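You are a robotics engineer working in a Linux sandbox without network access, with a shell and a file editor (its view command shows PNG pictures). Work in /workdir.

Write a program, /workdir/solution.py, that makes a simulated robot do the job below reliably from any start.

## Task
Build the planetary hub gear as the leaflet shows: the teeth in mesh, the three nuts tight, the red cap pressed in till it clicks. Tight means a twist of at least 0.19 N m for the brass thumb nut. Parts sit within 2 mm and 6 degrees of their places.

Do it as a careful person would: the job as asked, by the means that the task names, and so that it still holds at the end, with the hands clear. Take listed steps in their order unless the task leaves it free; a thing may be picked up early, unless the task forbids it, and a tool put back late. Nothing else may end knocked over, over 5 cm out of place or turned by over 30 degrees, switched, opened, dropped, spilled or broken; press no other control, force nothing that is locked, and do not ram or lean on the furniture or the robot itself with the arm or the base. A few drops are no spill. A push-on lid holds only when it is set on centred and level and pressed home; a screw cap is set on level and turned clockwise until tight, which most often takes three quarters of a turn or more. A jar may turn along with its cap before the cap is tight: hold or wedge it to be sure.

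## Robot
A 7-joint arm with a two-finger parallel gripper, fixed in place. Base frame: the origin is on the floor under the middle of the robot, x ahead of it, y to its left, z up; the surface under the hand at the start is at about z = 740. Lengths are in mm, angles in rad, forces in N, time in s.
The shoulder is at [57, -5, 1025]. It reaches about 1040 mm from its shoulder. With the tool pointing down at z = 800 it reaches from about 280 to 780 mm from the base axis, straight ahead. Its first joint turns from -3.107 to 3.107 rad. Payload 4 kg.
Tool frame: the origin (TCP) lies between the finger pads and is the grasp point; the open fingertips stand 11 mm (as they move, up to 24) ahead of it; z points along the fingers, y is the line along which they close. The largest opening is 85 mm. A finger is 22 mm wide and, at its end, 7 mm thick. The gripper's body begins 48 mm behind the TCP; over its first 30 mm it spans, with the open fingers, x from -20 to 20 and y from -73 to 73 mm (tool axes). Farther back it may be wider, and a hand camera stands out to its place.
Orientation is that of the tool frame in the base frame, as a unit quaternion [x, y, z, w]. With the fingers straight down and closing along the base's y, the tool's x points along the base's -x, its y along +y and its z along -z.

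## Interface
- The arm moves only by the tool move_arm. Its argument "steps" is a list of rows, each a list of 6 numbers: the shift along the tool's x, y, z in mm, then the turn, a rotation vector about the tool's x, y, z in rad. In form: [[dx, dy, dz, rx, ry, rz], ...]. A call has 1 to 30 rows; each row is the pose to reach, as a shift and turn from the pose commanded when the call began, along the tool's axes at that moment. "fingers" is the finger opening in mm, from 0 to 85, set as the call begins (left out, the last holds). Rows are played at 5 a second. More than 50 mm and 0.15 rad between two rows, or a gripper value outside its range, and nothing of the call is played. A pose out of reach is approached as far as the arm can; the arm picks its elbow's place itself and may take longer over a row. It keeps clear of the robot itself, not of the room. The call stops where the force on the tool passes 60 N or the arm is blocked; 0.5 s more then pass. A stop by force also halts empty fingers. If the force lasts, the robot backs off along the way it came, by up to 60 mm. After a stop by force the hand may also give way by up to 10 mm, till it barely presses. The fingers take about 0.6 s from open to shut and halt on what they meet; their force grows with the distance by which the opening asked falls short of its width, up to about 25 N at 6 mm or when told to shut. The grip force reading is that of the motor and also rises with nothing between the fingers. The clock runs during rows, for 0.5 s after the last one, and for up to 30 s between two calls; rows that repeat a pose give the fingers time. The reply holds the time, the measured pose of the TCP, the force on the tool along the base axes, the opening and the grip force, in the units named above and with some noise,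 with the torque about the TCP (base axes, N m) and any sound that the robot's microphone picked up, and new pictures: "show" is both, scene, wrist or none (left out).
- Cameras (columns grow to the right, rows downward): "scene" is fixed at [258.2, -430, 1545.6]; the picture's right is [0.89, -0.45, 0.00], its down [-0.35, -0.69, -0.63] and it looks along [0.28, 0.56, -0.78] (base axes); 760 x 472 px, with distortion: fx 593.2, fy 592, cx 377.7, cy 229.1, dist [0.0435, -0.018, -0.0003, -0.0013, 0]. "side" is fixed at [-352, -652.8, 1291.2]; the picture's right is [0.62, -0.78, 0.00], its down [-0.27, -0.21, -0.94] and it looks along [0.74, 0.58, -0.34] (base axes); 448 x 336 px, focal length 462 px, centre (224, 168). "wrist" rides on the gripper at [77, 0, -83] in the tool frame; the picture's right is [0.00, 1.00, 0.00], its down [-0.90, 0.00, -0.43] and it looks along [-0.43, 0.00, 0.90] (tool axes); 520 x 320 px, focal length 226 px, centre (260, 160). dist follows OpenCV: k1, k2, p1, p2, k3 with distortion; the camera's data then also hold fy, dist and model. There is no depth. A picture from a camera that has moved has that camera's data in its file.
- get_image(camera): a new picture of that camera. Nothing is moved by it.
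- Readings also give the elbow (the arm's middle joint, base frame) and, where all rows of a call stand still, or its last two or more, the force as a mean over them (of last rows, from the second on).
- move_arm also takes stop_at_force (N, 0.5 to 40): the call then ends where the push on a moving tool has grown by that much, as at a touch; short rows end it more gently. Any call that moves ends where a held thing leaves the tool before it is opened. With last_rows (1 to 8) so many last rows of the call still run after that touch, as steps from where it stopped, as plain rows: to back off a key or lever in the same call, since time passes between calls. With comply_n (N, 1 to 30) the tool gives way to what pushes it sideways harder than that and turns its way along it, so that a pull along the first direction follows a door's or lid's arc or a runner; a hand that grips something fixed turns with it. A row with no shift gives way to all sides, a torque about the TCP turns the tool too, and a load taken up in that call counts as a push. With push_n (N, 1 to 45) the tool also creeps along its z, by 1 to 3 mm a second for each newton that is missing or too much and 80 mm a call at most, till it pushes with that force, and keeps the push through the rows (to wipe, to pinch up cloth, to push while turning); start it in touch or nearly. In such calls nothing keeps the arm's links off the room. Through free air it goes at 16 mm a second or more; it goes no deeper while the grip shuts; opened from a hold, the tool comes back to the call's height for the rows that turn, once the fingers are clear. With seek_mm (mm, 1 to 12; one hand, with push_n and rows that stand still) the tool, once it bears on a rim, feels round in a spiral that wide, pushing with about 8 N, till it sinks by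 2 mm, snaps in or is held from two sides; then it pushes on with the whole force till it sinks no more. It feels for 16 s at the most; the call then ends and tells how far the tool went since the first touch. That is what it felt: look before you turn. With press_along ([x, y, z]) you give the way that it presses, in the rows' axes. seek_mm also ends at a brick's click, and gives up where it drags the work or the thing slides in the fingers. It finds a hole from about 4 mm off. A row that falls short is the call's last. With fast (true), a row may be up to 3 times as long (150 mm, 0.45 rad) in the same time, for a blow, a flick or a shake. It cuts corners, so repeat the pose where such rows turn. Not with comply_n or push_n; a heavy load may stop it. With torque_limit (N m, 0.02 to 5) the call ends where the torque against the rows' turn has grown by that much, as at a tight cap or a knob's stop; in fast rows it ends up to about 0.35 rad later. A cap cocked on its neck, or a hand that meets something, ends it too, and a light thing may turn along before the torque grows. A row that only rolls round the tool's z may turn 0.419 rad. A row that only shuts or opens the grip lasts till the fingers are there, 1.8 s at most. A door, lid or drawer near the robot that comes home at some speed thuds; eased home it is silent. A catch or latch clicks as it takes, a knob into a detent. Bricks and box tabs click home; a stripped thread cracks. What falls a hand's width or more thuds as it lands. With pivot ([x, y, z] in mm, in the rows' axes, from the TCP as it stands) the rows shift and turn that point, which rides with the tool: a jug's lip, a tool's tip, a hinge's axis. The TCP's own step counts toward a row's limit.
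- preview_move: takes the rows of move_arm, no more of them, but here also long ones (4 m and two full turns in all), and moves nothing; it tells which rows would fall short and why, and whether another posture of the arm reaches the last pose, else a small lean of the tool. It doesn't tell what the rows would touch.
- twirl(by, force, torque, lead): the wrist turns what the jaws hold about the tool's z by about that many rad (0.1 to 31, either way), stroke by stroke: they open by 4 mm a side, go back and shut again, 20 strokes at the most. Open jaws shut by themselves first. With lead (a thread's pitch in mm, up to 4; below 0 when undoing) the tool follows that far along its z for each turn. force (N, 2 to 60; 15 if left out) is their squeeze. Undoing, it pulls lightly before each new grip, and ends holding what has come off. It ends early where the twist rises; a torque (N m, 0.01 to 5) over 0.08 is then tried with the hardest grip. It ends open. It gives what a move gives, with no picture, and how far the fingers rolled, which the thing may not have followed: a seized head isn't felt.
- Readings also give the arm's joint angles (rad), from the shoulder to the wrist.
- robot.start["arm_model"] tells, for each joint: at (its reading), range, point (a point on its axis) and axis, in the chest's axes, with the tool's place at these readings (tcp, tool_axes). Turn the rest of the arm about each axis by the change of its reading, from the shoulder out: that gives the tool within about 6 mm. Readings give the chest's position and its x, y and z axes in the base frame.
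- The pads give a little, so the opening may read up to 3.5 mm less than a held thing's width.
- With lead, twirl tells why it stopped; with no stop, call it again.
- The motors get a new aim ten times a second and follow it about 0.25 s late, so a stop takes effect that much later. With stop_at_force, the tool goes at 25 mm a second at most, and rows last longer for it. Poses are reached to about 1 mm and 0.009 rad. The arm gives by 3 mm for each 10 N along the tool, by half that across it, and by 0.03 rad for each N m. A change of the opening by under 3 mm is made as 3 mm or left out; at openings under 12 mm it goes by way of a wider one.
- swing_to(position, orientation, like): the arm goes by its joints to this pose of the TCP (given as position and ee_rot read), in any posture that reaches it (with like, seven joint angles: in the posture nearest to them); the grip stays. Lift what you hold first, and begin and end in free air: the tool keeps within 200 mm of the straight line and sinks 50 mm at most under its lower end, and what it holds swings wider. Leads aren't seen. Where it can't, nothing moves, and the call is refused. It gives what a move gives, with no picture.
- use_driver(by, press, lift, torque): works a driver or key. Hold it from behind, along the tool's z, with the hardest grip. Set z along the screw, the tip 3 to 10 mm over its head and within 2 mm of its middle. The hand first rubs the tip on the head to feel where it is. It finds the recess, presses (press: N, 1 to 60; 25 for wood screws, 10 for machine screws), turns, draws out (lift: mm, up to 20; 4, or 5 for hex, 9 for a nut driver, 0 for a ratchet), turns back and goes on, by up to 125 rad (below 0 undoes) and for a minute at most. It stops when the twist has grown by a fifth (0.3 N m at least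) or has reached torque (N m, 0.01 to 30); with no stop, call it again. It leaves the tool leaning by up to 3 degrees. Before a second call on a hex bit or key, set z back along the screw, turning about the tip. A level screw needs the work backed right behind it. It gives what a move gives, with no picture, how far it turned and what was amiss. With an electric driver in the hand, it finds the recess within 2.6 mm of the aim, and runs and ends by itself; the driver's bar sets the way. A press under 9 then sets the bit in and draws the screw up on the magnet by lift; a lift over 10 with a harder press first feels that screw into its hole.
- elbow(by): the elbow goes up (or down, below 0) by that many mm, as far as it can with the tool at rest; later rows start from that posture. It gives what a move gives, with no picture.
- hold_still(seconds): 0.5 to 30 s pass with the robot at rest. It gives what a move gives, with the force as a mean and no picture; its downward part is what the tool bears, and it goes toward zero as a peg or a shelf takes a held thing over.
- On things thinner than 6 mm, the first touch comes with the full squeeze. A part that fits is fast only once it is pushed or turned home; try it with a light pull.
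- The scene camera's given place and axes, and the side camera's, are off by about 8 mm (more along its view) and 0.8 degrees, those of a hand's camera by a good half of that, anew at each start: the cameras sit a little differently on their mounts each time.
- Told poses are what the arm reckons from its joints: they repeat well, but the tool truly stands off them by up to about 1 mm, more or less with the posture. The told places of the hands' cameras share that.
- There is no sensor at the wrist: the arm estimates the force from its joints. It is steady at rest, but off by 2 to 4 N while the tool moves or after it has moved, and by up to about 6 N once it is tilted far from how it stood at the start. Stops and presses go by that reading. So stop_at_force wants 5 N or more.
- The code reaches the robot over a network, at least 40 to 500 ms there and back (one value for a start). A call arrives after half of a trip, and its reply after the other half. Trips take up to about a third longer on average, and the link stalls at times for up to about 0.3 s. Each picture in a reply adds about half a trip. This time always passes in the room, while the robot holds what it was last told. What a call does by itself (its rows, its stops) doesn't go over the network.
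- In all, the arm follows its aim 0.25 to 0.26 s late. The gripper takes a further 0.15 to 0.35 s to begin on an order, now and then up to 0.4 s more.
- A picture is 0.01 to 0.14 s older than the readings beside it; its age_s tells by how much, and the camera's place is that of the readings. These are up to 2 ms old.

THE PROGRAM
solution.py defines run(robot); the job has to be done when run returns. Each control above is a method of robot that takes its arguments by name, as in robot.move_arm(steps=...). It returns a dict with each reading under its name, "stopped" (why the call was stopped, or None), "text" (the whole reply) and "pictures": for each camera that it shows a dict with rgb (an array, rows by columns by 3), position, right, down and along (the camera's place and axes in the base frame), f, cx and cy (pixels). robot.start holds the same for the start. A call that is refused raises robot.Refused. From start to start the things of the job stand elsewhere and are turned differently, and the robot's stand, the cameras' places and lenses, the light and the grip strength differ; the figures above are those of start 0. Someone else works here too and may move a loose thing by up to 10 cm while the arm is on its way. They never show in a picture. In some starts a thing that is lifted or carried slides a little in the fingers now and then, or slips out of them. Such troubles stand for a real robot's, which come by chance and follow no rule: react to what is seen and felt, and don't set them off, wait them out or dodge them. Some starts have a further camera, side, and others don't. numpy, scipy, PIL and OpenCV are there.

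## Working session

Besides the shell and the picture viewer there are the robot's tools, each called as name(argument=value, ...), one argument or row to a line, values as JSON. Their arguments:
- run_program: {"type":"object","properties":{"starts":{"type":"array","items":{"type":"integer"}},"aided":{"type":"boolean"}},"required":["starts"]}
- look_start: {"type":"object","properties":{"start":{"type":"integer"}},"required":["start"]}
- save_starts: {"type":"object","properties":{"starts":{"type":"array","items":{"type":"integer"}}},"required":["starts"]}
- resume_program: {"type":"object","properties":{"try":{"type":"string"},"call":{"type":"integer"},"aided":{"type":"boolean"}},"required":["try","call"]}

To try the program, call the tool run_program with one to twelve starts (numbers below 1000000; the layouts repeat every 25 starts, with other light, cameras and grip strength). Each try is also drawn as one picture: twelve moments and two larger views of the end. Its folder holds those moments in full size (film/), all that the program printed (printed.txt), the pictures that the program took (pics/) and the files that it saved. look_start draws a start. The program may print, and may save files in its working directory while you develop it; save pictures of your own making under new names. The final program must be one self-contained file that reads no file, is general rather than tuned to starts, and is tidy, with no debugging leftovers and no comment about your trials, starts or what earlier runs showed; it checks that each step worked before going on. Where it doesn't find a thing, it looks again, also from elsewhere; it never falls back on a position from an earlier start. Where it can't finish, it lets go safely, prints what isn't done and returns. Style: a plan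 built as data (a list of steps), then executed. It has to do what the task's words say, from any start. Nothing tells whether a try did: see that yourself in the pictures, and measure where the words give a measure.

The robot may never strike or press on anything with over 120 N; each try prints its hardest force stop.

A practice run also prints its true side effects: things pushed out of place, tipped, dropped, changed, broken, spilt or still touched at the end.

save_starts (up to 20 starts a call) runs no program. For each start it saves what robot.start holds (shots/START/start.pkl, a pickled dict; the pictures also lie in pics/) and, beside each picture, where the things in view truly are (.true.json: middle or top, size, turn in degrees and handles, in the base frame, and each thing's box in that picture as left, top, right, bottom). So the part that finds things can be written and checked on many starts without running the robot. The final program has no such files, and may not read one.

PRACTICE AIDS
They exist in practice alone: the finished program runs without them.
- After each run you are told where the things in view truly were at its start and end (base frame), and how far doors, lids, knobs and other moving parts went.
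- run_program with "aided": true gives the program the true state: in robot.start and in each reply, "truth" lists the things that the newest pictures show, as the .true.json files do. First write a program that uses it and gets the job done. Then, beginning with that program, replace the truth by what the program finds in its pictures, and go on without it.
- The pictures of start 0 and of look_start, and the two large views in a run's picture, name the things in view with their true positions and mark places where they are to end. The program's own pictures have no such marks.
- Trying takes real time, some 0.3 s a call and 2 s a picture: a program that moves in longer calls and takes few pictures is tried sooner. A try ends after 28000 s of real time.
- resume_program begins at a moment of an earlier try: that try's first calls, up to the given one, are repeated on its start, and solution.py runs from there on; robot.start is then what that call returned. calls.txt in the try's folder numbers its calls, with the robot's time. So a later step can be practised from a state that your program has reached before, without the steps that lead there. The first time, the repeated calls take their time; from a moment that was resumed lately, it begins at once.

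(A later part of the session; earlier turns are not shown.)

run_program(
  starts=[0,4,5,8,9,12,14,15,17,19,18,1],
  aided=true,
)

```text
start 0: the program ran to its end; ended at 789 s after 484 calls; force stops 0; side effects: hg cap is still touched; picture: runs/017_start0/film.png
truly, at the start (base frame, mm): planet carrier middle [511.0, 132.0, 768.0], turned -166.0 degrees; black ring gear middle [698.0, 246.0, 749.0], turned 121.0 degrees; planet pin middle [528.0, 345.0, 766.0], turned -94.0 degrees; planet gear middle [641.0, -91.0, 752.0], turned 18.0 degrees; planet pin middle [526.0, 301.0, 766.0], turned -94.0 degrees; planet gear middle [396.0, -101.0, 752.0], turned 76.0 degrees; planet pin middle [523.0, 258.0, 766.0], turned -94.0 degrees; planet gear middle [749.0, 79.0, 752.0], turned -56.0 degrees; bronze thrust washer middle [552.0, -5.0, 756.0], turned -97.0 degrees; bronze thrust washer middle [547.0, -51.0, 756.0], turned -97.0 degrees; bronze thrust washer middle [541.0, -96.0, 756.0], turned -97.0 degrees; bronze thrust washer middle [535.0, -142.0, 756.0], turned -97.0 degrees; sun gear middle [460.0, -47.0, 752.0], turned -65.0 degrees; blue carrier cover middle [538.0, 534.0, 749.0], turned 93.0 degrees; brass thumb nut middle [366.0, 42.0, 751.0], turned -156.0 degrees; brass thumb nut middle [611.0, -243.0, 751.0], turned -176.0 degrees
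truly, at the end (base frame, mm): planet carrier middle [511.0, 132.0, 768.0], turned -166.0 degrees; black ring gear middle [511.0, 132.0, 761.0], turned 110.0 degrees; planet pin middle [520.0, 99.0, 765.0], turned -118.0 degrees; planet gear middle [536.0, 156.0, 769.0], turned 48.0 degrees; planet pin middle [479.0, 141.0, 765.0], turned -103.0 degrees; planet gear middle [479.0, 141.0, 769.0], turned 121.0 degrees; planet pin middle [535.0, 156.0, 765.0], turned -77.0 degrees; planet gear middle [519.0, 99.0, 769.0], turned -119.0 degrees; bronze thrust washer middle [478.0, 141.0, 756.0], turned -44.0 degrees; bronze thrust washer middle [535.0, 155.0, 756.0], turned -66.0 degrees; bronze thrust washer middle [511.0, 132.0, 756.0], turned -79.0 degrees; bronze thrust washer middle [519.0, 99.0, 756.0], turned -76.0 degrees; sun gear middle [511.0, 132.0, 769.0], turned -111.0 degrees; blue carrier cover middle [511.0, 132.0, 791.0], turned 74.0 degrees; brass thumb nut middle [299.0, -17.0, 750.0], turned -172.0 degrees; brass thumb nut middle [611.0, -243.0, 751.0], turned -176.0 degrees
['[443] STEP press the cap in t 726.3 cpu 20.0'] 7 troubles PRINT Not done: press the cap in; start nut 1 on its stud

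start 4: the program ran to its end; ended at 803 s after 402 calls; force stops 0; side effects: none; picture: runs/017_start4/film.png
truly, at the start (base frame, mm): planet carrier middle [602.0, 274.0, 768.0], turned -88.0 degrees; black ring gear middle [645.0, 515.0, 749.0], turned 91.0 degrees; planet pin middle [489.0, 507.0, 766.0], turned -61.0 degrees; planet gear middle [334.0, 81.0, 752.0], turned -107.0 degrees; planet pin middle [511.0, 468.0, 766.0], turned -61.0 degrees; planet gear middle [631.0, 401.0, 752.0], turned -179.0 degrees; planet pin middle [532.0, 430.0, 766.0], turned -61.0 degrees; planet gear middle [755.0, 0.0, 752.0], turned 126.0 degrees; bronze thrust washer middle [520.0, 156.0, 756.0], turned -84.0 degrees; bronze thrust washer middle [525.0, 110.0, 756.0], turned -84.0 degrees; bronze thrust washer middle [529.0, 65.0, 756.0], turned -84.0 degrees; bronze thrust washer middle [533.0, 19.0, 756.0], turned -84.0 degrees; sun gear middle [607.0, 13.0, 752.0], turned 59.0 degrees; blue carrier cover middle [703.0, 678.0, 749.0], turned -160.0 degrees; brass thumb nut middle [715.0, -71.0, 751.0], turned -41.0 degrees; brass thumb nut middle [452.0, 23.0, 751.0], turned -10.0 degrees
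truly, at the end (base frame, mm): planet carrier middle [602.0, 275.0, 768.0], turned -88.0 degrees; black ring gear middle [603.0, 275.0, 761.0], turned 25.0 degrees; planet pin middle [636.0, 276.0, 765.0], turned -87.0 degrees; planet gear middle [586.0, 245.0, 769.0], turned 5.0 degrees; planet pin middle [584.0, 303.0, 765.0], turned -72.0 degrees; planet gear middle [584.0, 303.0, 769.0], turned 172.0 degrees; planet pin middle [586.0, 245.0, 765.0], turned -42.0 degrees; planet gear middle [636.0, 276.0, 769.0], turned 149.0 degrees; bronze thrust washer middle [584.0, 303.0, 756.0], turned -56.0 degrees; bronze thrust washer middle [636.0, 276.0, 756.0], turned -66.0 degrees; bronze thrust washer middle [587.0, 244.0, 756.0], turned -103.0 degrees; bronze thrust washer middle [602.0, 275.0, 756.0], turned -56.0 degrees; sun gear middle [602.0, 275.0, 769.0], turned 89.0 degrees; blue carrier cover middle [602.0, 275.0, 791.0], turned 152.0 degrees; brass thumb nut middle [619.0, 307.0, 805.0], turned -150.0 degrees; brass thumb nut middle [452.0, 23.0, 751.0], turned -10.0 degrees
['[383] STEP start nut 1 on its stud t 765.0 cpu 14.8'] 4 troubles PRINT The hub gear is built.

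start 5: the program ran to its end; ended at 278 s after 154 calls; force stops 2, the hardest at 64 N; side effects: none; picture: runs/017_start5/film.png
truly, at the start (base frame, mm): planet carrier middle [609.0, 121.0, 768.0], turned 83.0 degrees; black ring gear middle [647.0, 284.0, 749.0], turned -90.0 degrees; planet pin middle [425.0, 270.0, 766.0], turned -56.0 degrees; planet gear middle [643.0, -66.0, 752.0], turned -157.0 degrees; planet pin middle [450.0, 233.0, 766.0], turned -56.0 degrees; planet gear middle [463.0, 68.0, 752.0], turned 84.0 degrees; planet pin middle [474.0, 197.0, 766.0], turned -56.0 degrees; planet gear middle [391.0, -215.0, 752.0], turned -2.0 degrees; bronze thrust washer middle [469.0, -10.0, 756.0], turned -95.0 degrees; bronze thrust washer middle [465.0, -56.0, 756.0], turned -95.0 degrees; bronze thrust washer middle [461.0, -102.0, 756.0], turned -95.0 degrees; bronze thrust washer middle [457.0, -148.0, 756.0], turned -95.0 degrees; sun gear middle [821.0, -143.0, 752.0], turned 110.0 degrees; blue carrier cover middle [755.0, 435.0, 749.0], turned -42.0 degrees; brass thumb nut middle [619.0, -125.0, 751.0], turned -159.0 degrees; brass thumb nut middle [736.0, -170.0, 751.0], turned -74.0 degrees
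truly, at the end (base frame, mm): planet carrier middle [609.0, 121.0, 768.0], turned 83.0 degrees; black ring gear middle [609.0, 120.0, 761.0], turned -93.0 degrees; planet pin middle [633.0, 137.0, 760.0], turned -109.0 degrees; planet gear middle [643.0, -66.0, 752.0], turned -157.0 degrees; planet pin middle [450.0, 233.0, 766.0], turned -56.0 degrees; planet gear middle [463.0, 68.0, 752.0], turned 84.0 degrees; planet pin middle [474.0, 197.0, 766.0], turned -56.0 degrees; planet gear middle [391.0, -215.0, 752.0], turned -2.0 degrees; bronze thrust washer middle [469.0, -10.0, 756.0], turned -95.0 degrees; bronze thrust washer middle [465.0, -56.0, 756.0], turned -95.0 degrees; bronze thrust washer middle [461.0, -102.0, 756.0], turned -95.0 degrees; bronze thrust washer middle [457.0, -148.0, 756.0], turned -95.0 degrees; sun gear middle [821.0, -143.0, 752.0], turned 110.0 degrees; blue carrier cover middle [755.0, 435.0, 749.0], turned -42.0 degrees; brass thumb nut middle [619.0, -125.0, 751.0], turned -159.0 degrees; brass thumb nut middle [736.0, -170.0, 751.0], turned -74.0 degrees
['[136] STEP stand pin 1 in its hole t 245.0 cpu 14.2'] 6 troubles PRINT Not done: stand pin 1 in its hole; stand pin 2 in its hole; stand pin 3 in

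start 8: the program ran to its end; ended at 689 s after 374 calls; force stops 0; side effects: none; picture: runs/017_start8/film.png
truly, at the start (base frame, mm): planet carrier middle [582.0, 243.0, 768.0], turned -92.0 degrees; black ring gear middle [677.0, 430.0, 749.0], turned 1.0 degrees; planet pin middle [406.0, 408.0, 766.0], turned -57.0 degrees; planet gear middle [649.0, -69.0, 752.0], turned 155.0 degrees; planet pin middle [430.0, 371.0, 766.0], turned -57.0 degrees; planet gear middle [652.0, 41.0, 752.0], turned -148.0 degrees; planet pin middle [453.0, 334.0, 766.0], turned -57.0 degrees; planet gear middle [777.0, 25.0, 752.0], turned -171.0 degrees; bronze thrust washer middle [572.0, 121.0, 756.0], turned -103.0 degrees; bronze thrust washer middle [562.0, 76.0, 756.0], turned -103.0 degrees; bronze thrust washer middle [552.0, 31.0, 756.0], turned -103.0 degrees; bronze thrust washer middle [541.0, -14.0, 756.0], turned -103.0 degrees; sun gear middle [650.0, -182.0, 752.0], turned -10.0 degrees; blue carrier cover middle [404.0, 519.0, 749.0], turned -73.0 degrees; brass thumb nut middle [745.0, 205.0, 751.0], turned -161.0 degrees; brass thumb nut middle [441.0, 232.0, 751.0], turned -36.0 degrees
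truly, at the end (base frame, mm): planet carrier middle [582.0, 242.0, 768.0], turned -93.0 degrees; black ring gear middle [582.0, 243.0, 761.0], turned 67.0 degrees; planet pin middle [567.0, 272.0, 765.0], turned -81.0 degrees; planet gear middle [486.0, 177.0, 752.0], turned 78.0 degrees; planet pin middle [563.0, 214.0, 765.0], turned -81.0 degrees; planet gear middle [563.0, 214.0, 769.0], turned -130.0 degrees; planet pin middle [615.0, 240.0, 765.0], turned -79.0 degrees; planet gear middle [567.0, 272.0, 769.0], turned -130.0 degrees; bronze thrust washer middle [581.0, 242.0, 756.0], turned -55.0 degrees; bronze thrust washer middle [615.0, 240.0, 756.0], turned -68.0 degrees; bronze thrust washer middle [566.0, 272.0, 756.0], turned -68.0 degrees; sun gear middle [650.0, -182.0, 752.0], turned -10.0 degrees; blue carrier cover middle [404.0, 519.0, 749.0], turned -73.0 degrees; brass thumb nut middle [745.0, 205.0, 751.0], turned -161.0 degrees; brass thumb nut middle [441.0, 232.0, 751.0], turned -36.0 degrees; brass thumb nut middle [845.0, -159.0, 751.0], turned 56.0 degrees
['[371] STEP mesh planet 3 with the ring t 683.5 cpu 20.1'] 10 troubles PRINT Not done: mesh planet 3 with the ring; mesh the sun with the planets; put

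start 9: the program ran to its end; ended at 517 s after 206 calls; force stops 3, the hardest at 67 N; side effects: none; picture: runs/017_start9/film.png
truly, at the start (base frame, mm): planet carrier middle [575.0, 103.0, 768.0], turned -87.0 degrees; black ring gear middle [717.0, 341.0, 749.0], turned 159.0 degrees; planet pin middle [587.0, 320.0, 766.0], turned -102.0 degrees; planet gear middle [387.0, 90.0, 752.0], turned 168.0 degrees; planet pin middle [577.0, 277.0, 766.0], turned -102.0 degrees; planet gear middle [347.0, -107.0, 752.0], turned 111.0 degrees; planet pin middle [568.0, 234.0, 766.0], turned -102.0 degrees; planet gear middle [335.0, -17.0, 752.0], turned -180.0 degrees; bronze thrust washer middle [547.0, -50.0, 756.0], turned -86.0 degrees; bronze thrust washer middle [550.0, -95.0, 756.0], turned -86.0 degrees; bronze thrust washer middle [554.0, -141.0, 756.0], turned -86.0 degrees; bronze thrust washer middle [557.0, -187.0, 756.0], turned -86.0 degrees; sun gear middle [653.0, -239.0, 752.0], turned 100.0 degrees; blue carrier cover middle [665.0, 550.0, 749.0], turned 49.0 degrees; brass thumb nut middle [721.0, 82.0, 751.0], turned -130.0 degrees; brass thumb nut middle [768.0, -94.0, 751.0], turned 19.0 degrees
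truly, at the end (base frame, mm): planet carrier middle [575.0, 103.0, 768.0], turned -87.0 degrees; black ring gear middle [575.0, 103.0, 761.0], turned 170.0 degrees; planet pin middle [587.0, 320.0, 766.0], turned -102.0 degrees; planet gear middle [387.0, 90.0, 752.0], turned 168.0 degrees; planet pin middle [650.0, 210.0, 762.0], turned -104.0 degrees; planet gear middle [347.0, -107.0, 752.0], turned 111.0 degrees; planet pin middle [609.0, 105.0, 765.0], turned -97.0 degrees; planet gear middle [335.0, -17.0, 752.0], turned -180.0 degrees; bronze thrust washer middle [547.0, -50.0, 756.0], turned -86.0 degrees; bronze thrust washer middle [550.0, -95.0, 756.0], turned -86.0 degrees; bronze thrust washer middle [554.0, -141.0, 756.0], turned -86.0 degrees; bronze thrust washer middle [557.0, -187.0, 756.0], turned -86.0 degrees; sun gear middle [653.0, -239.0, 752.0], turned 100.0 degrees; blue carrier cover middle [665.0, 550.0, 749.0], turned 49.0 degrees; brass thumb nut middle [721.0, 82.0, 751.0], turned -130.0 degrees; brass thumb nut middle [768.0, -94.0, 751.0], turned 19.0 degrees
['[172] STEP stand pin 1 in its hole t 398.0 cpu 14.4'] 6 troubles PRINT Not done: stand pin 1 in its hole; stand pin 2 in its hole; stand pin 3 in

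start 12: the program ran to its end; ended at 695 s after 421 calls; force stops 0; side effects: none; picture: runs/017_start12/film.png
truly, at the start (base frame, mm): planet carrier middle [465.0, 318.0, 768.0], turned 21.0 degrees; black ring gear middle [721.0, 413.0, 749.0], turned -5.0 degrees; planet pin middle [564.0, 546.0, 766.0], turned -78.0 degrees; planet gear middle [656.0, 28.0, 752.0], turned -91.0 degrees; planet pin middle [573.0, 503.0, 766.0], turned -78.0 degrees; planet gear middle [691.0, -35.0, 752.0], turned -19.0 degrees; planet pin middle [582.0, 460.0, 766.0], turned -78.0 degrees; planet gear middle [627.0, 134.0, 752.0], turned 31.0 degrees; bronze thrust washer middle [507.0, 169.0, 756.0], turned -91.0 degrees; bronze thrust washer middle [506.0, 123.0, 756.0], turned -91.0 degrees; bronze thrust washer middle [506.0, 77.0, 756.0], turned -91.0 degrees; bronze thrust washer middle [505.0, 31.0, 756.0], turned -91.0 degrees; sun gear middle [711.0, 171.0, 752.0], turned -133.0 degrees; blue carrier cover middle [544.0, 709.0, 749.0], turned 49.0 degrees; brass thumb nut middle [835.0, 11.0, 751.0], turned 118.0 degrees; brass thumb nut middle [672.0, 252.0, 751.0], turned 107.0 degrees
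truly, at the end (base frame, mm): planet carrier middle [480.0, 307.0, 768.0], turned 6.0 degrees; black ring gear middle [548.0, 311.0, 759.0], turned 157.0 degrees; planet gear middle [656.0, 28.0, 752.0], turned -91.0 degrees; planet pin middle [573.0, 503.0, 766.0], turned -78.0 degrees; planet gear middle [691.0, -35.0, 752.0], turned -19.0 degrees; planet pin middle [582.0, 460.0, 766.0], turned -78.0 degrees; planet gear middle [627.0, 134.0, 752.0], turned 31.0 degrees; bronze thrust washer middle [507.0, 169.0, 756.0], turned -91.0 degrees; bronze thrust washer middle [506.0, 123.0, 756.0], turned -91.0 degrees; bronze thrust washer middle [506.0, 77.0, 756.0], turned -91.0 degrees; bronze thrust washer middle [505.0, 31.0, 756.0], turned -91.0 degrees; sun gear middle [711.0, 171.0, 752.0], turned -133.0 degrees; blue carrier cover middle [544.0, 709.0, 749.0], turned 49.0 degrees; brass thumb nut middle [835.0, 11.0, 751.0], turned 118.0 degrees; brass thumb nut middle [672.0, 252.0, 751.0], turned 107.0 degrees; brass thumb nut middle [567.0, -7.0, 751.0], turned 12.0 degrees
['[308] STEP lay the ring gear on the carrier t 520.8 cpu 19.3'] 6 troubles PRINT Not done: lay the ring gear on the carrier; stand pin 1 in its hole; stand

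start 14: the program ran to its end; ended at 306 s after 191 calls; force stops 0; side effects: none; picture: runs/017_start14/film.png
truly, at the start (base frame, mm): planet carrier middle [474.0, 315.0, 768.0], turned -77.0 degrees; black ring gear middle [698.0, 385.0, 749.0], turned 110.0 degrees; planet pin middle [464.0, 565.0, 766.0], turned -66.0 degrees; planet gear middle [453.0, 159.0, 752.0], turned -28.0 degrees; planet pin middle [482.0, 524.0, 766.0], turned -66.0 degrees; planet gear middle [670.0, 117.0, 752.0], turned 139.0 degrees; planet pin middle [499.0, 484.0, 766.0], turned -66.0 degrees; planet gear middle [599.0, 108.0, 752.0], turned -107.0 degrees; bronze thrust washer middle [525.0, 186.0, 756.0], turned -90.0 degrees; bronze thrust washer middle [525.0, 140.0, 756.0], turned -90.0 degrees; bronze thrust washer middle [525.0, 94.0, 756.0], turned -90.0 degrees; bronze thrust washer middle [525.0, 48.0, 756.0], turned -90.0 degrees; sun gear middle [788.0, -64.0, 752.0], turned -13.0 degrees; blue carrier cover middle [652.0, 575.0, 749.0], turned 153.0 degrees; brass thumb nut middle [713.0, -18.0, 751.0], turned -24.0 degrees; brass thumb nut middle [558.0, -43.0, 751.0], turned 146.0 degrees
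truly, at the end (base frame, mm): planet carrier middle [485.0, 304.0, 768.0], turned -89.0 degrees; black ring gear middle [585.0, 326.0, 758.0], turned -102.0 degrees; planet pin middle [464.0, 565.0, 766.0], turned -66.0 degrees; planet gear middle [453.0, 159.0, 752.0], turned -28.0 degrees; planet pin middle [482.0, 524.0, 766.0], turned -66.0 degrees; planet gear middle [670.0, 117.0, 752.0], turned 139.0 degrees; planet pin middle [499.0, 484.0, 766.0], turned -66.0 degrees; planet gear middle [599.0, 108.0, 752.0], turned -107.0 degrees; bronze thrust washer middle [525.0, 186.0, 756.0], turned -90.0 degrees; bronze thrust washer middle [525.0, 140.0, 756.0], turned -90.0 degrees; bronze thrust washer middle [525.0, 94.0, 756.0], turned -90.0 degrees; bronze thrust washer middle [525.0, 48.0, 756.0], turned -90.0 degrees; sun gear middle [788.0, -64.0, 752.0], turned -13.0 degrees; blue carrier cover middle [652.0, 575.0, 749.0], turned 153.0 degrees; brass thumb nut middle [713.0, -18.0, 751.0], turned -24.0 degrees; brass thumb nut middle [558.0, -43.0, 751.0], turned 146.0 degrees
['[187] STEP lay the ring gear on the carrier t 300.6 cpu 11.9'] 6 troubles PRINT Not done: lay the ring gear on the carrier; stand pin 1 in its hole; stand

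start 15: the program ran to its end; ended at 586 s after 324 calls; force stops 6, the hardest at 102 N; side effects: none; picture: runs/017_start15/film.png
truly, at the start (base frame, mm): planet carrier middle [470.0, 221.0, 768.0], turned 170.0 degrees; black ring gear middle [688.0, 441.0, 749.0], turned 79.0 degrees; planet pin middle [540.0, 441.0, 766.0], turned -106.0 degrees; planet gear middle [612.0, 272.0, 752.0], turned -166.0 degrees; planet pin middle [528.0, 399.0, 766.0], turned -106.0 degrees; planet gear middle [612.0, -166.0, 752.0], turned 141.0 degrees; planet pin middle [516.0, 356.0, 766.0], turned -106.0 degrees; planet gear middle [334.0, -10.0, 752.0], turned -73.0 degrees; bronze thrust washer middle [551.0, 99.0, 756.0], turned -87.0 degrees; bronze thrust washer middle [554.0, 53.0, 756.0], turned -87.0 degrees; bronze thrust washer middle [556.0, 7.0, 756.0], turned -87.0 degrees; bronze thrust washer middle [558.0, -39.0, 756.0], turned -87.0 degrees; sun gear middle [699.0, 66.0, 752.0], turned 105.0 degrees; blue carrier cover middle [417.0, 500.0, 749.0], turned -76.0 degrees; brass thumb nut middle [774.0, 218.0, 751.0], turned 160.0 degrees; brass thumb nut middle [705.0, 175.0, 751.0], turned 136.0 degrees
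truly, at the end (base frame, mm): planet carrier middle [470.0, 221.0, 768.0], turned 170.0 degrees; black ring gear middle [470.0, 220.0, 761.0], turned 66.0 degrees; planet pin middle [464.0, 187.0, 765.0], turned -69.0 degrees; planet gear middle [612.0, 272.0, 752.0], turned -166.0 degrees; planet pin middle [444.0, 243.0, 765.0], turned -112.0 degrees; planet gear middle [612.0, -166.0, 752.0], turned 141.0 degrees; planet pin middle [502.0, 232.0, 765.0], turned -121.0 degrees; planet gear middle [334.0, -10.0, 752.0], turned -73.0 degrees; bronze thrust washer middle [464.0, 188.0, 756.0], turned -103.0 degrees; bronze thrust washer middle [452.0, 12.0, 741.0], turned -119.0 degrees; bronze thrust washer middle [502.0, 232.0, 756.0], turned -45.0 degrees; bronze thrust washer middle [444.0, 243.0, 756.0], turned -57.0 degrees; sun gear middle [699.0, 66.0, 752.0], turned 105.0 degrees; blue carrier cover middle [417.0, 500.0, 749.0], turned -76.0 degrees; brass thumb nut middle [774.0, 218.0, 751.0], turned 160.0 degrees; brass thumb nut middle [705.0, 175.0, 751.0], turned 136.0 degrees
['[316] STEP slip washer 4 on t 575.5 cpu 19.5'] 10 troubles PRINT Not done: slip washer 4 on; mesh planet 1 with the ring; mesh planet 2 wit

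start 17: the program ran to its end; ended at 507 s after 269 calls; force stops 7, the hardest at 97 N; side effects: none; picture: runs/017_start17/film.png
truly, at the start (base frame, mm): planet carrier middle [605.0, 170.0, 768.0], turned -84.0 degrees; black ring gear middle [718.0, 380.0, 749.0], turned -95.0 degrees; planet pin middle [578.0, 386.0, 766.0], turned -115.0 degrees; planet gear middle [725.0, 268.0, 752.0], turned -90.0 degrees; planet pin middle [559.0, 346.0, 766.0], turned -115.0 degrees; planet gear middle [428.0, 132.0, 752.0], turned -85.0 degrees; planet pin middle [541.0, 306.0, 766.0], turned -115.0 degrees; planet gear middle [604.0, -151.0, 752.0], turned 169.0 degrees; bronze thrust washer middle [480.0, -11.0, 756.0], turned -71.0 degrees; bronze thrust washer middle [495.0, -54.0, 756.0], turned -71.0 degrees; bronze thrust washer middle [510.0, -98.0, 756.0], turned -71.0 degrees; bronze thrust washer middle [524.0, -142.0, 756.0], turned -71.0 degrees; sun gear middle [736.0, 95.0, 752.0], turned -145.0 degrees; blue carrier cover middle [661.0, 550.0, 749.0], turned 16.0 degrees; brass thumb nut middle [699.0, -53.0, 751.0], turned 49.0 degrees; brass thumb nut middle [746.0, -198.0, 751.0], turned -171.0 degrees
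truly, at the end (base frame, mm): planet carrier middle [606.0, 170.0, 768.0], turned -84.0 degrees; black ring gear middle [606.0, 170.0, 761.0], turned -169.0 degrees; planet pin middle [586.0, 197.0, 765.0], turned -121.0 degrees; planet gear middle [725.0, 268.0, 752.0], turned -90.0 degrees; planet pin middle [601.0, 197.0, 760.0], turned 149.0 degrees; planet gear middle [428.0, 132.0, 752.0], turned -85.0 degrees; planet pin middle [639.0, 173.0, 765.0], turned -136.0 degrees; planet gear middle [604.0, -151.0, 752.0], turned 169.0 degrees; bronze thrust washer middle [480.0, -11.0, 756.0], turned -71.0 degrees; bronze thrust washer middle [495.0, -54.0, 756.0], turned -71.0 degrees; bronze thrust washer middle [510.0, -98.0, 756.0], turned -71.0 degrees; bronze thrust washer middle [524.0, -142.0, 756.0], turned -71.0 degrees; sun gear middle [736.0, 95.0, 752.0], turned -145.0 degrees; blue carrier cover middle [661.0, 550.0, 749.0], turned 16.0 degrees; brass thumb nut middle [699.0, -53.0, 751.0], turned 49.0 degrees; brass thumb nut middle [746.0, -198.0, 751.0], turned -171.0 degrees
['[263] STEP stand pin 3 in its hole t 498.2 cpu 20.7'] 12 troubles PRINT Not done: stand pin 3 in its hole; slip washer 1 on; slip washer 2 on; sli

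start 19: the program ran to its end; ended at 358 s after 195 calls; force stops 6, the hardest at 92 N; side effects: none; picture: runs/017_start19/film.png
truly, at the start (base frame, mm): planet carrier middle [697.0, 155.0, 768.0], turned 77.0 degrees; black ring gear middle [715.0, 358.0, 749.0], turned -28.0 degrees; planet pin middle [549.0, 278.0, 766.0], turned -100.0 degrees; planet gear middle [431.0, -107.0, 752.0], turned 98.0 degrees; planet pin middle [542.0, 234.0, 766.0], turned -100.0 degrees; planet gear middle [534.0, 70.0, 752.0], turned 79.0 degrees; planet pin middle [535.0, 191.0, 766.0], turned -100.0 degrees; planet gear middle [409.0, 19.0, 752.0], turned -126.0 degrees; bronze thrust washer middle [507.0, -47.0, 756.0], turned -88.0 degrees; bronze thrust washer middle [508.0, -93.0, 756.0], turned -88.0 degrees; bronze thrust washer middle [510.0, -139.0, 756.0], turned -88.0 degrees; bronze thrust washer middle [511.0, -185.0, 756.0], turned -88.0 degrees; sun gear middle [681.0, 30.0, 752.0], turned 179.0 degrees; blue carrier cover middle [523.0, 440.0, 749.0], turned 173.0 degrees; brass thumb nut middle [763.0, -233.0, 751.0], turned -90.0 degrees; brass thumb nut middle [590.0, -154.0, 751.0], turned -137.0 degrees
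truly, at the end (base frame, mm): planet carrier middle [697.0, 155.0, 768.0], turned 77.0 degrees; black ring gear middle [697.0, 155.0, 761.0], turned 29.0 degrees; planet pin middle [664.0, 163.0, 765.0], turned -135.0 degrees; planet gear middle [431.0, -107.0, 752.0], turned 98.0 degrees; planet pin middle [542.0, 234.0, 766.0], turned -99.0 degrees; planet gear middle [534.0, 70.0, 752.0], turned 79.0 degrees; planet pin middle [720.0, 179.0, 765.0], turned -110.0 degrees; planet gear middle [409.0, 19.0, 752.0], turned -126.0 degrees; bronze thrust washer middle [507.0, -47.0, 756.0], turned -88.0 degrees; bronze thrust washer middle [508.0, -93.0, 756.0], turned -88.0 degrees; bronze thrust washer middle [510.0, -139.0, 756.0], turned -88.0 degrees; bronze thrust washer middle [511.0, -185.0, 756.0], turned -88.0 degrees; sun gear middle [681.0, 30.0, 752.0], turned 179.0 degrees; blue carrier cover middle [523.0, 440.0, 749.0], turned 173.0 degrees; brass thumb nut middle [763.0, -233.0, 751.0], turned -90.0 degrees; brass thumb nut middle [590.0, -154.0, 751.0], turned -137.0 degrees
['[191] STEP stand pin 3 in its hole t 351.1 cpu 14.6'] 7 troubles PRINT Not done: stand pin 3 in its hole; slip washer 1 on; slip washer 2 on; sli

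start 18: the program ran to its end; ended at 238 s after 151 calls; force stops 1, the hardest at 91 N; side effects: none; picture: runs/017_start18/film.png
truly, at the start (base frame, mm): planet carrier middle [690.0, 292.0, 768.0], turned 98.0 degrees; black ring gear middle [657.0, 450.0, 749.0], turned -90.0 degrees; planet pin middle [484.0, 428.0, 766.0], turned -109.0 degrees; planet gear middle [535.0, -158.0, 752.0], turned 60.0 degrees; planet pin middle [469.0, 386.0, 766.0], turned -109.0 degrees; planet gear middle [605.0, 170.0, 752.0], turned 91.0 degrees; planet pin middle [455.0, 345.0, 766.0], turned -109.0 degrees; planet gear middle [727.0, -113.0, 752.0], turned -140.0 degrees; bronze thrust washer middle [525.0, 218.0, 756.0], turned -86.0 degrees; bronze thrust washer middle [528.0, 172.0, 756.0], turned -86.0 degrees; bronze thrust washer middle [531.0, 126.0, 756.0], turned -86.0 degrees; bronze thrust washer middle [534.0, 80.0, 756.0], turned -86.0 degrees; sun gear middle [382.0, 137.0, 752.0], turned 166.0 degrees; blue carrier cover middle [799.0, 584.0, 749.0], turned 98.0 degrees; brass thumb nut middle [457.0, -21.0, 751.0], turned -18.0 degrees; brass thumb nut middle [606.0, -20.0, 751.0], turned -175.0 degrees
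truly, at the end (base frame, mm): planet carrier middle [665.0, 280.0, 768.0], turned 101.0 degrees; black ring gear middle [463.0, 365.0, 763.0], turned -84.0 degrees; planet pin middle [506.0, 420.0, 766.0], turned -100.0 degrees; planet gear middle [535.0, -158.0, 752.0], turned 60.0 degrees; planet pin middle [496.0, 377.0, 766.0], turned -102.0 degrees; planet gear middle [605.0, 170.0, 752.0], turned 91.0 degrees; planet pin middle [486.0, 334.0, 766.0], turned -98.0 degrees; planet gear middle [727.0, -113.0, 752.0], turned -140.0 degrees; bronze thrust washer middle [525.0, 218.0, 756.0], turned -86.0 degrees; bronze thrust washer middle [528.0, 172.0, 756.0], turned -86.0 degrees; bronze thrust washer middle [531.0, 126.0, 756.0], turned -86.0 degrees; bronze thrust washer middle [534.0, 80.0, 756.0], turned -86.0 degrees; sun gear middle [382.0, 137.0, 752.0], turned 166.0 degrees; blue carrier cover middle [799.0, 584.0, 749.0], turned 98.0 degrees; brass thumb nut middle [457.0, -21.0, 751.0], turned -18.0 degrees; brass thumb nut middle [606.0, -20.0, 751.0], turned -175.0 degrees
['[124] STEP lay the ring gear on the carrier t 195.9 cpu 10.4'] 6 troubles PRINT Not done: lay the ring gear on the carrier; stand pin 1 in its hole; stand

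start 1: the program ran to its end; ended at 906 s after 458 calls; force stops 1, the hardest at 60 N; side effects: none; picture: runs/017_start1/film.png
truly, at the start (base frame, mm): planet carrier middle [658.0, 232.0, 768.0], turned 34.0 degrees; black ring gear middle [721.0, 420.0, 749.0], turned -90.0 degrees; planet pin middle [545.0, 467.0, 766.0], turned -76.0 degrees; planet gear middle [656.0, -33.0, 752.0], turned 15.0 degrees; planet pin middle [556.0, 424.0, 766.0], turned -76.0 degrees; planet gear middle [592.0, 45.0, 752.0], turned -96.0 degrees; planet pin middle [567.0, 382.0, 766.0], turned -76.0 degrees; planet gear middle [758.0, -23.0, 752.0], turned 170.0 degrees; bronze thrust washer middle [525.0, 86.0, 756.0], turned -90.0 degrees; bronze thrust washer middle [525.0, 40.0, 756.0], turned -90.0 degrees; bronze thrust washer middle [525.0, -6.0, 756.0], turned -90.0 degrees; bronze thrust washer middle [525.0, -52.0, 756.0], turned -90.0 degrees; sun gear middle [688.0, 58.0, 752.0], turned 153.0 degrees; blue carrier cover middle [544.0, 623.0, 749.0], turned -58.0 degrees; brass thumb nut middle [488.0, 218.0, 751.0], turned 48.0 degrees; brass thumb nut middle [421.0, 136.0, 751.0], turned -109.0 degrees
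truly, at the end (base frame, mm): planet carrier middle [660.0, 232.0, 768.0], turned 34.0 degrees; black ring gear middle [660.0, 232.0, 761.0], turned -145.0 degrees; planet pin middle [693.0, 235.0, 765.0], turned -64.0 degrees; planet gear middle [641.0, 260.0, 769.0], turned 29.0 degrees; planet pin middle [641.0, 260.0, 765.0], turned -96.0 degrees; planet gear middle [645.0, 202.0, 769.0], turned -89.0 degrees; planet pin middle [645.0, 202.0, 765.0], turned -89.0 degrees; planet gear middle [693.0, 235.0, 769.0], turned -136.0 degrees; bronze thrust washer middle [693.0, 235.0, 756.0], turned -66.0 degrees; bronze thrust washer middle [641.0, 260.0, 756.0], turned -70.0 degrees; bronze thrust washer middle [645.0, 202.0, 756.0], turned -91.0 degrees; bronze thrust washer middle [660.0, 232.0, 756.0], turned -55.0 degrees; sun gear middle [660.0, 232.0, 769.0], turned -179.0 degrees; blue carrier cover middle [660.0, 232.0, 791.0], turned -86.0 degrees; brass thumb nut middle [676.0, 266.0, 805.0], turned 46.0 degrees; brass thumb nut middle [421.0, 136.0, 751.0], turned -109.0 degrees
['[419] STEP start nut 1 on its stud t 822.7 cpu 18.4'] 6 troubles PRINT The hub gear is built.
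```

```bash
cd /workdir && ls && wc -l src/*.py && ls runs | tail -30
```

```text
mk.sh
pics
resume.sh
runs
shots
solution.py
src
src_v1
src_v2
start0
tmp
   51 src/a_head.py
   87 src/b_outline.py
  274 src/b_see.py
  213 src/c_arm.py
  114 src/d_parts.py
  120 src/e_scene.py
  392 src/f_hand.py
  457 src/g_job.py
   62 src/z_dev.py
 1770 total
012_start5
012_start9
013_start0
014_start2
015_start1
015_start10
015_start11
015_start13
015_start16
015_start18
015_start2
015_start3
015_start6
015_start7
016_start0
016_start11
016_start2
016_start6
017_start0
017_start1
017_start12
017_start14
017_start15
017_start17
017_start18
017_start19
017_start4
017_start5
017_start8
017_start9
```

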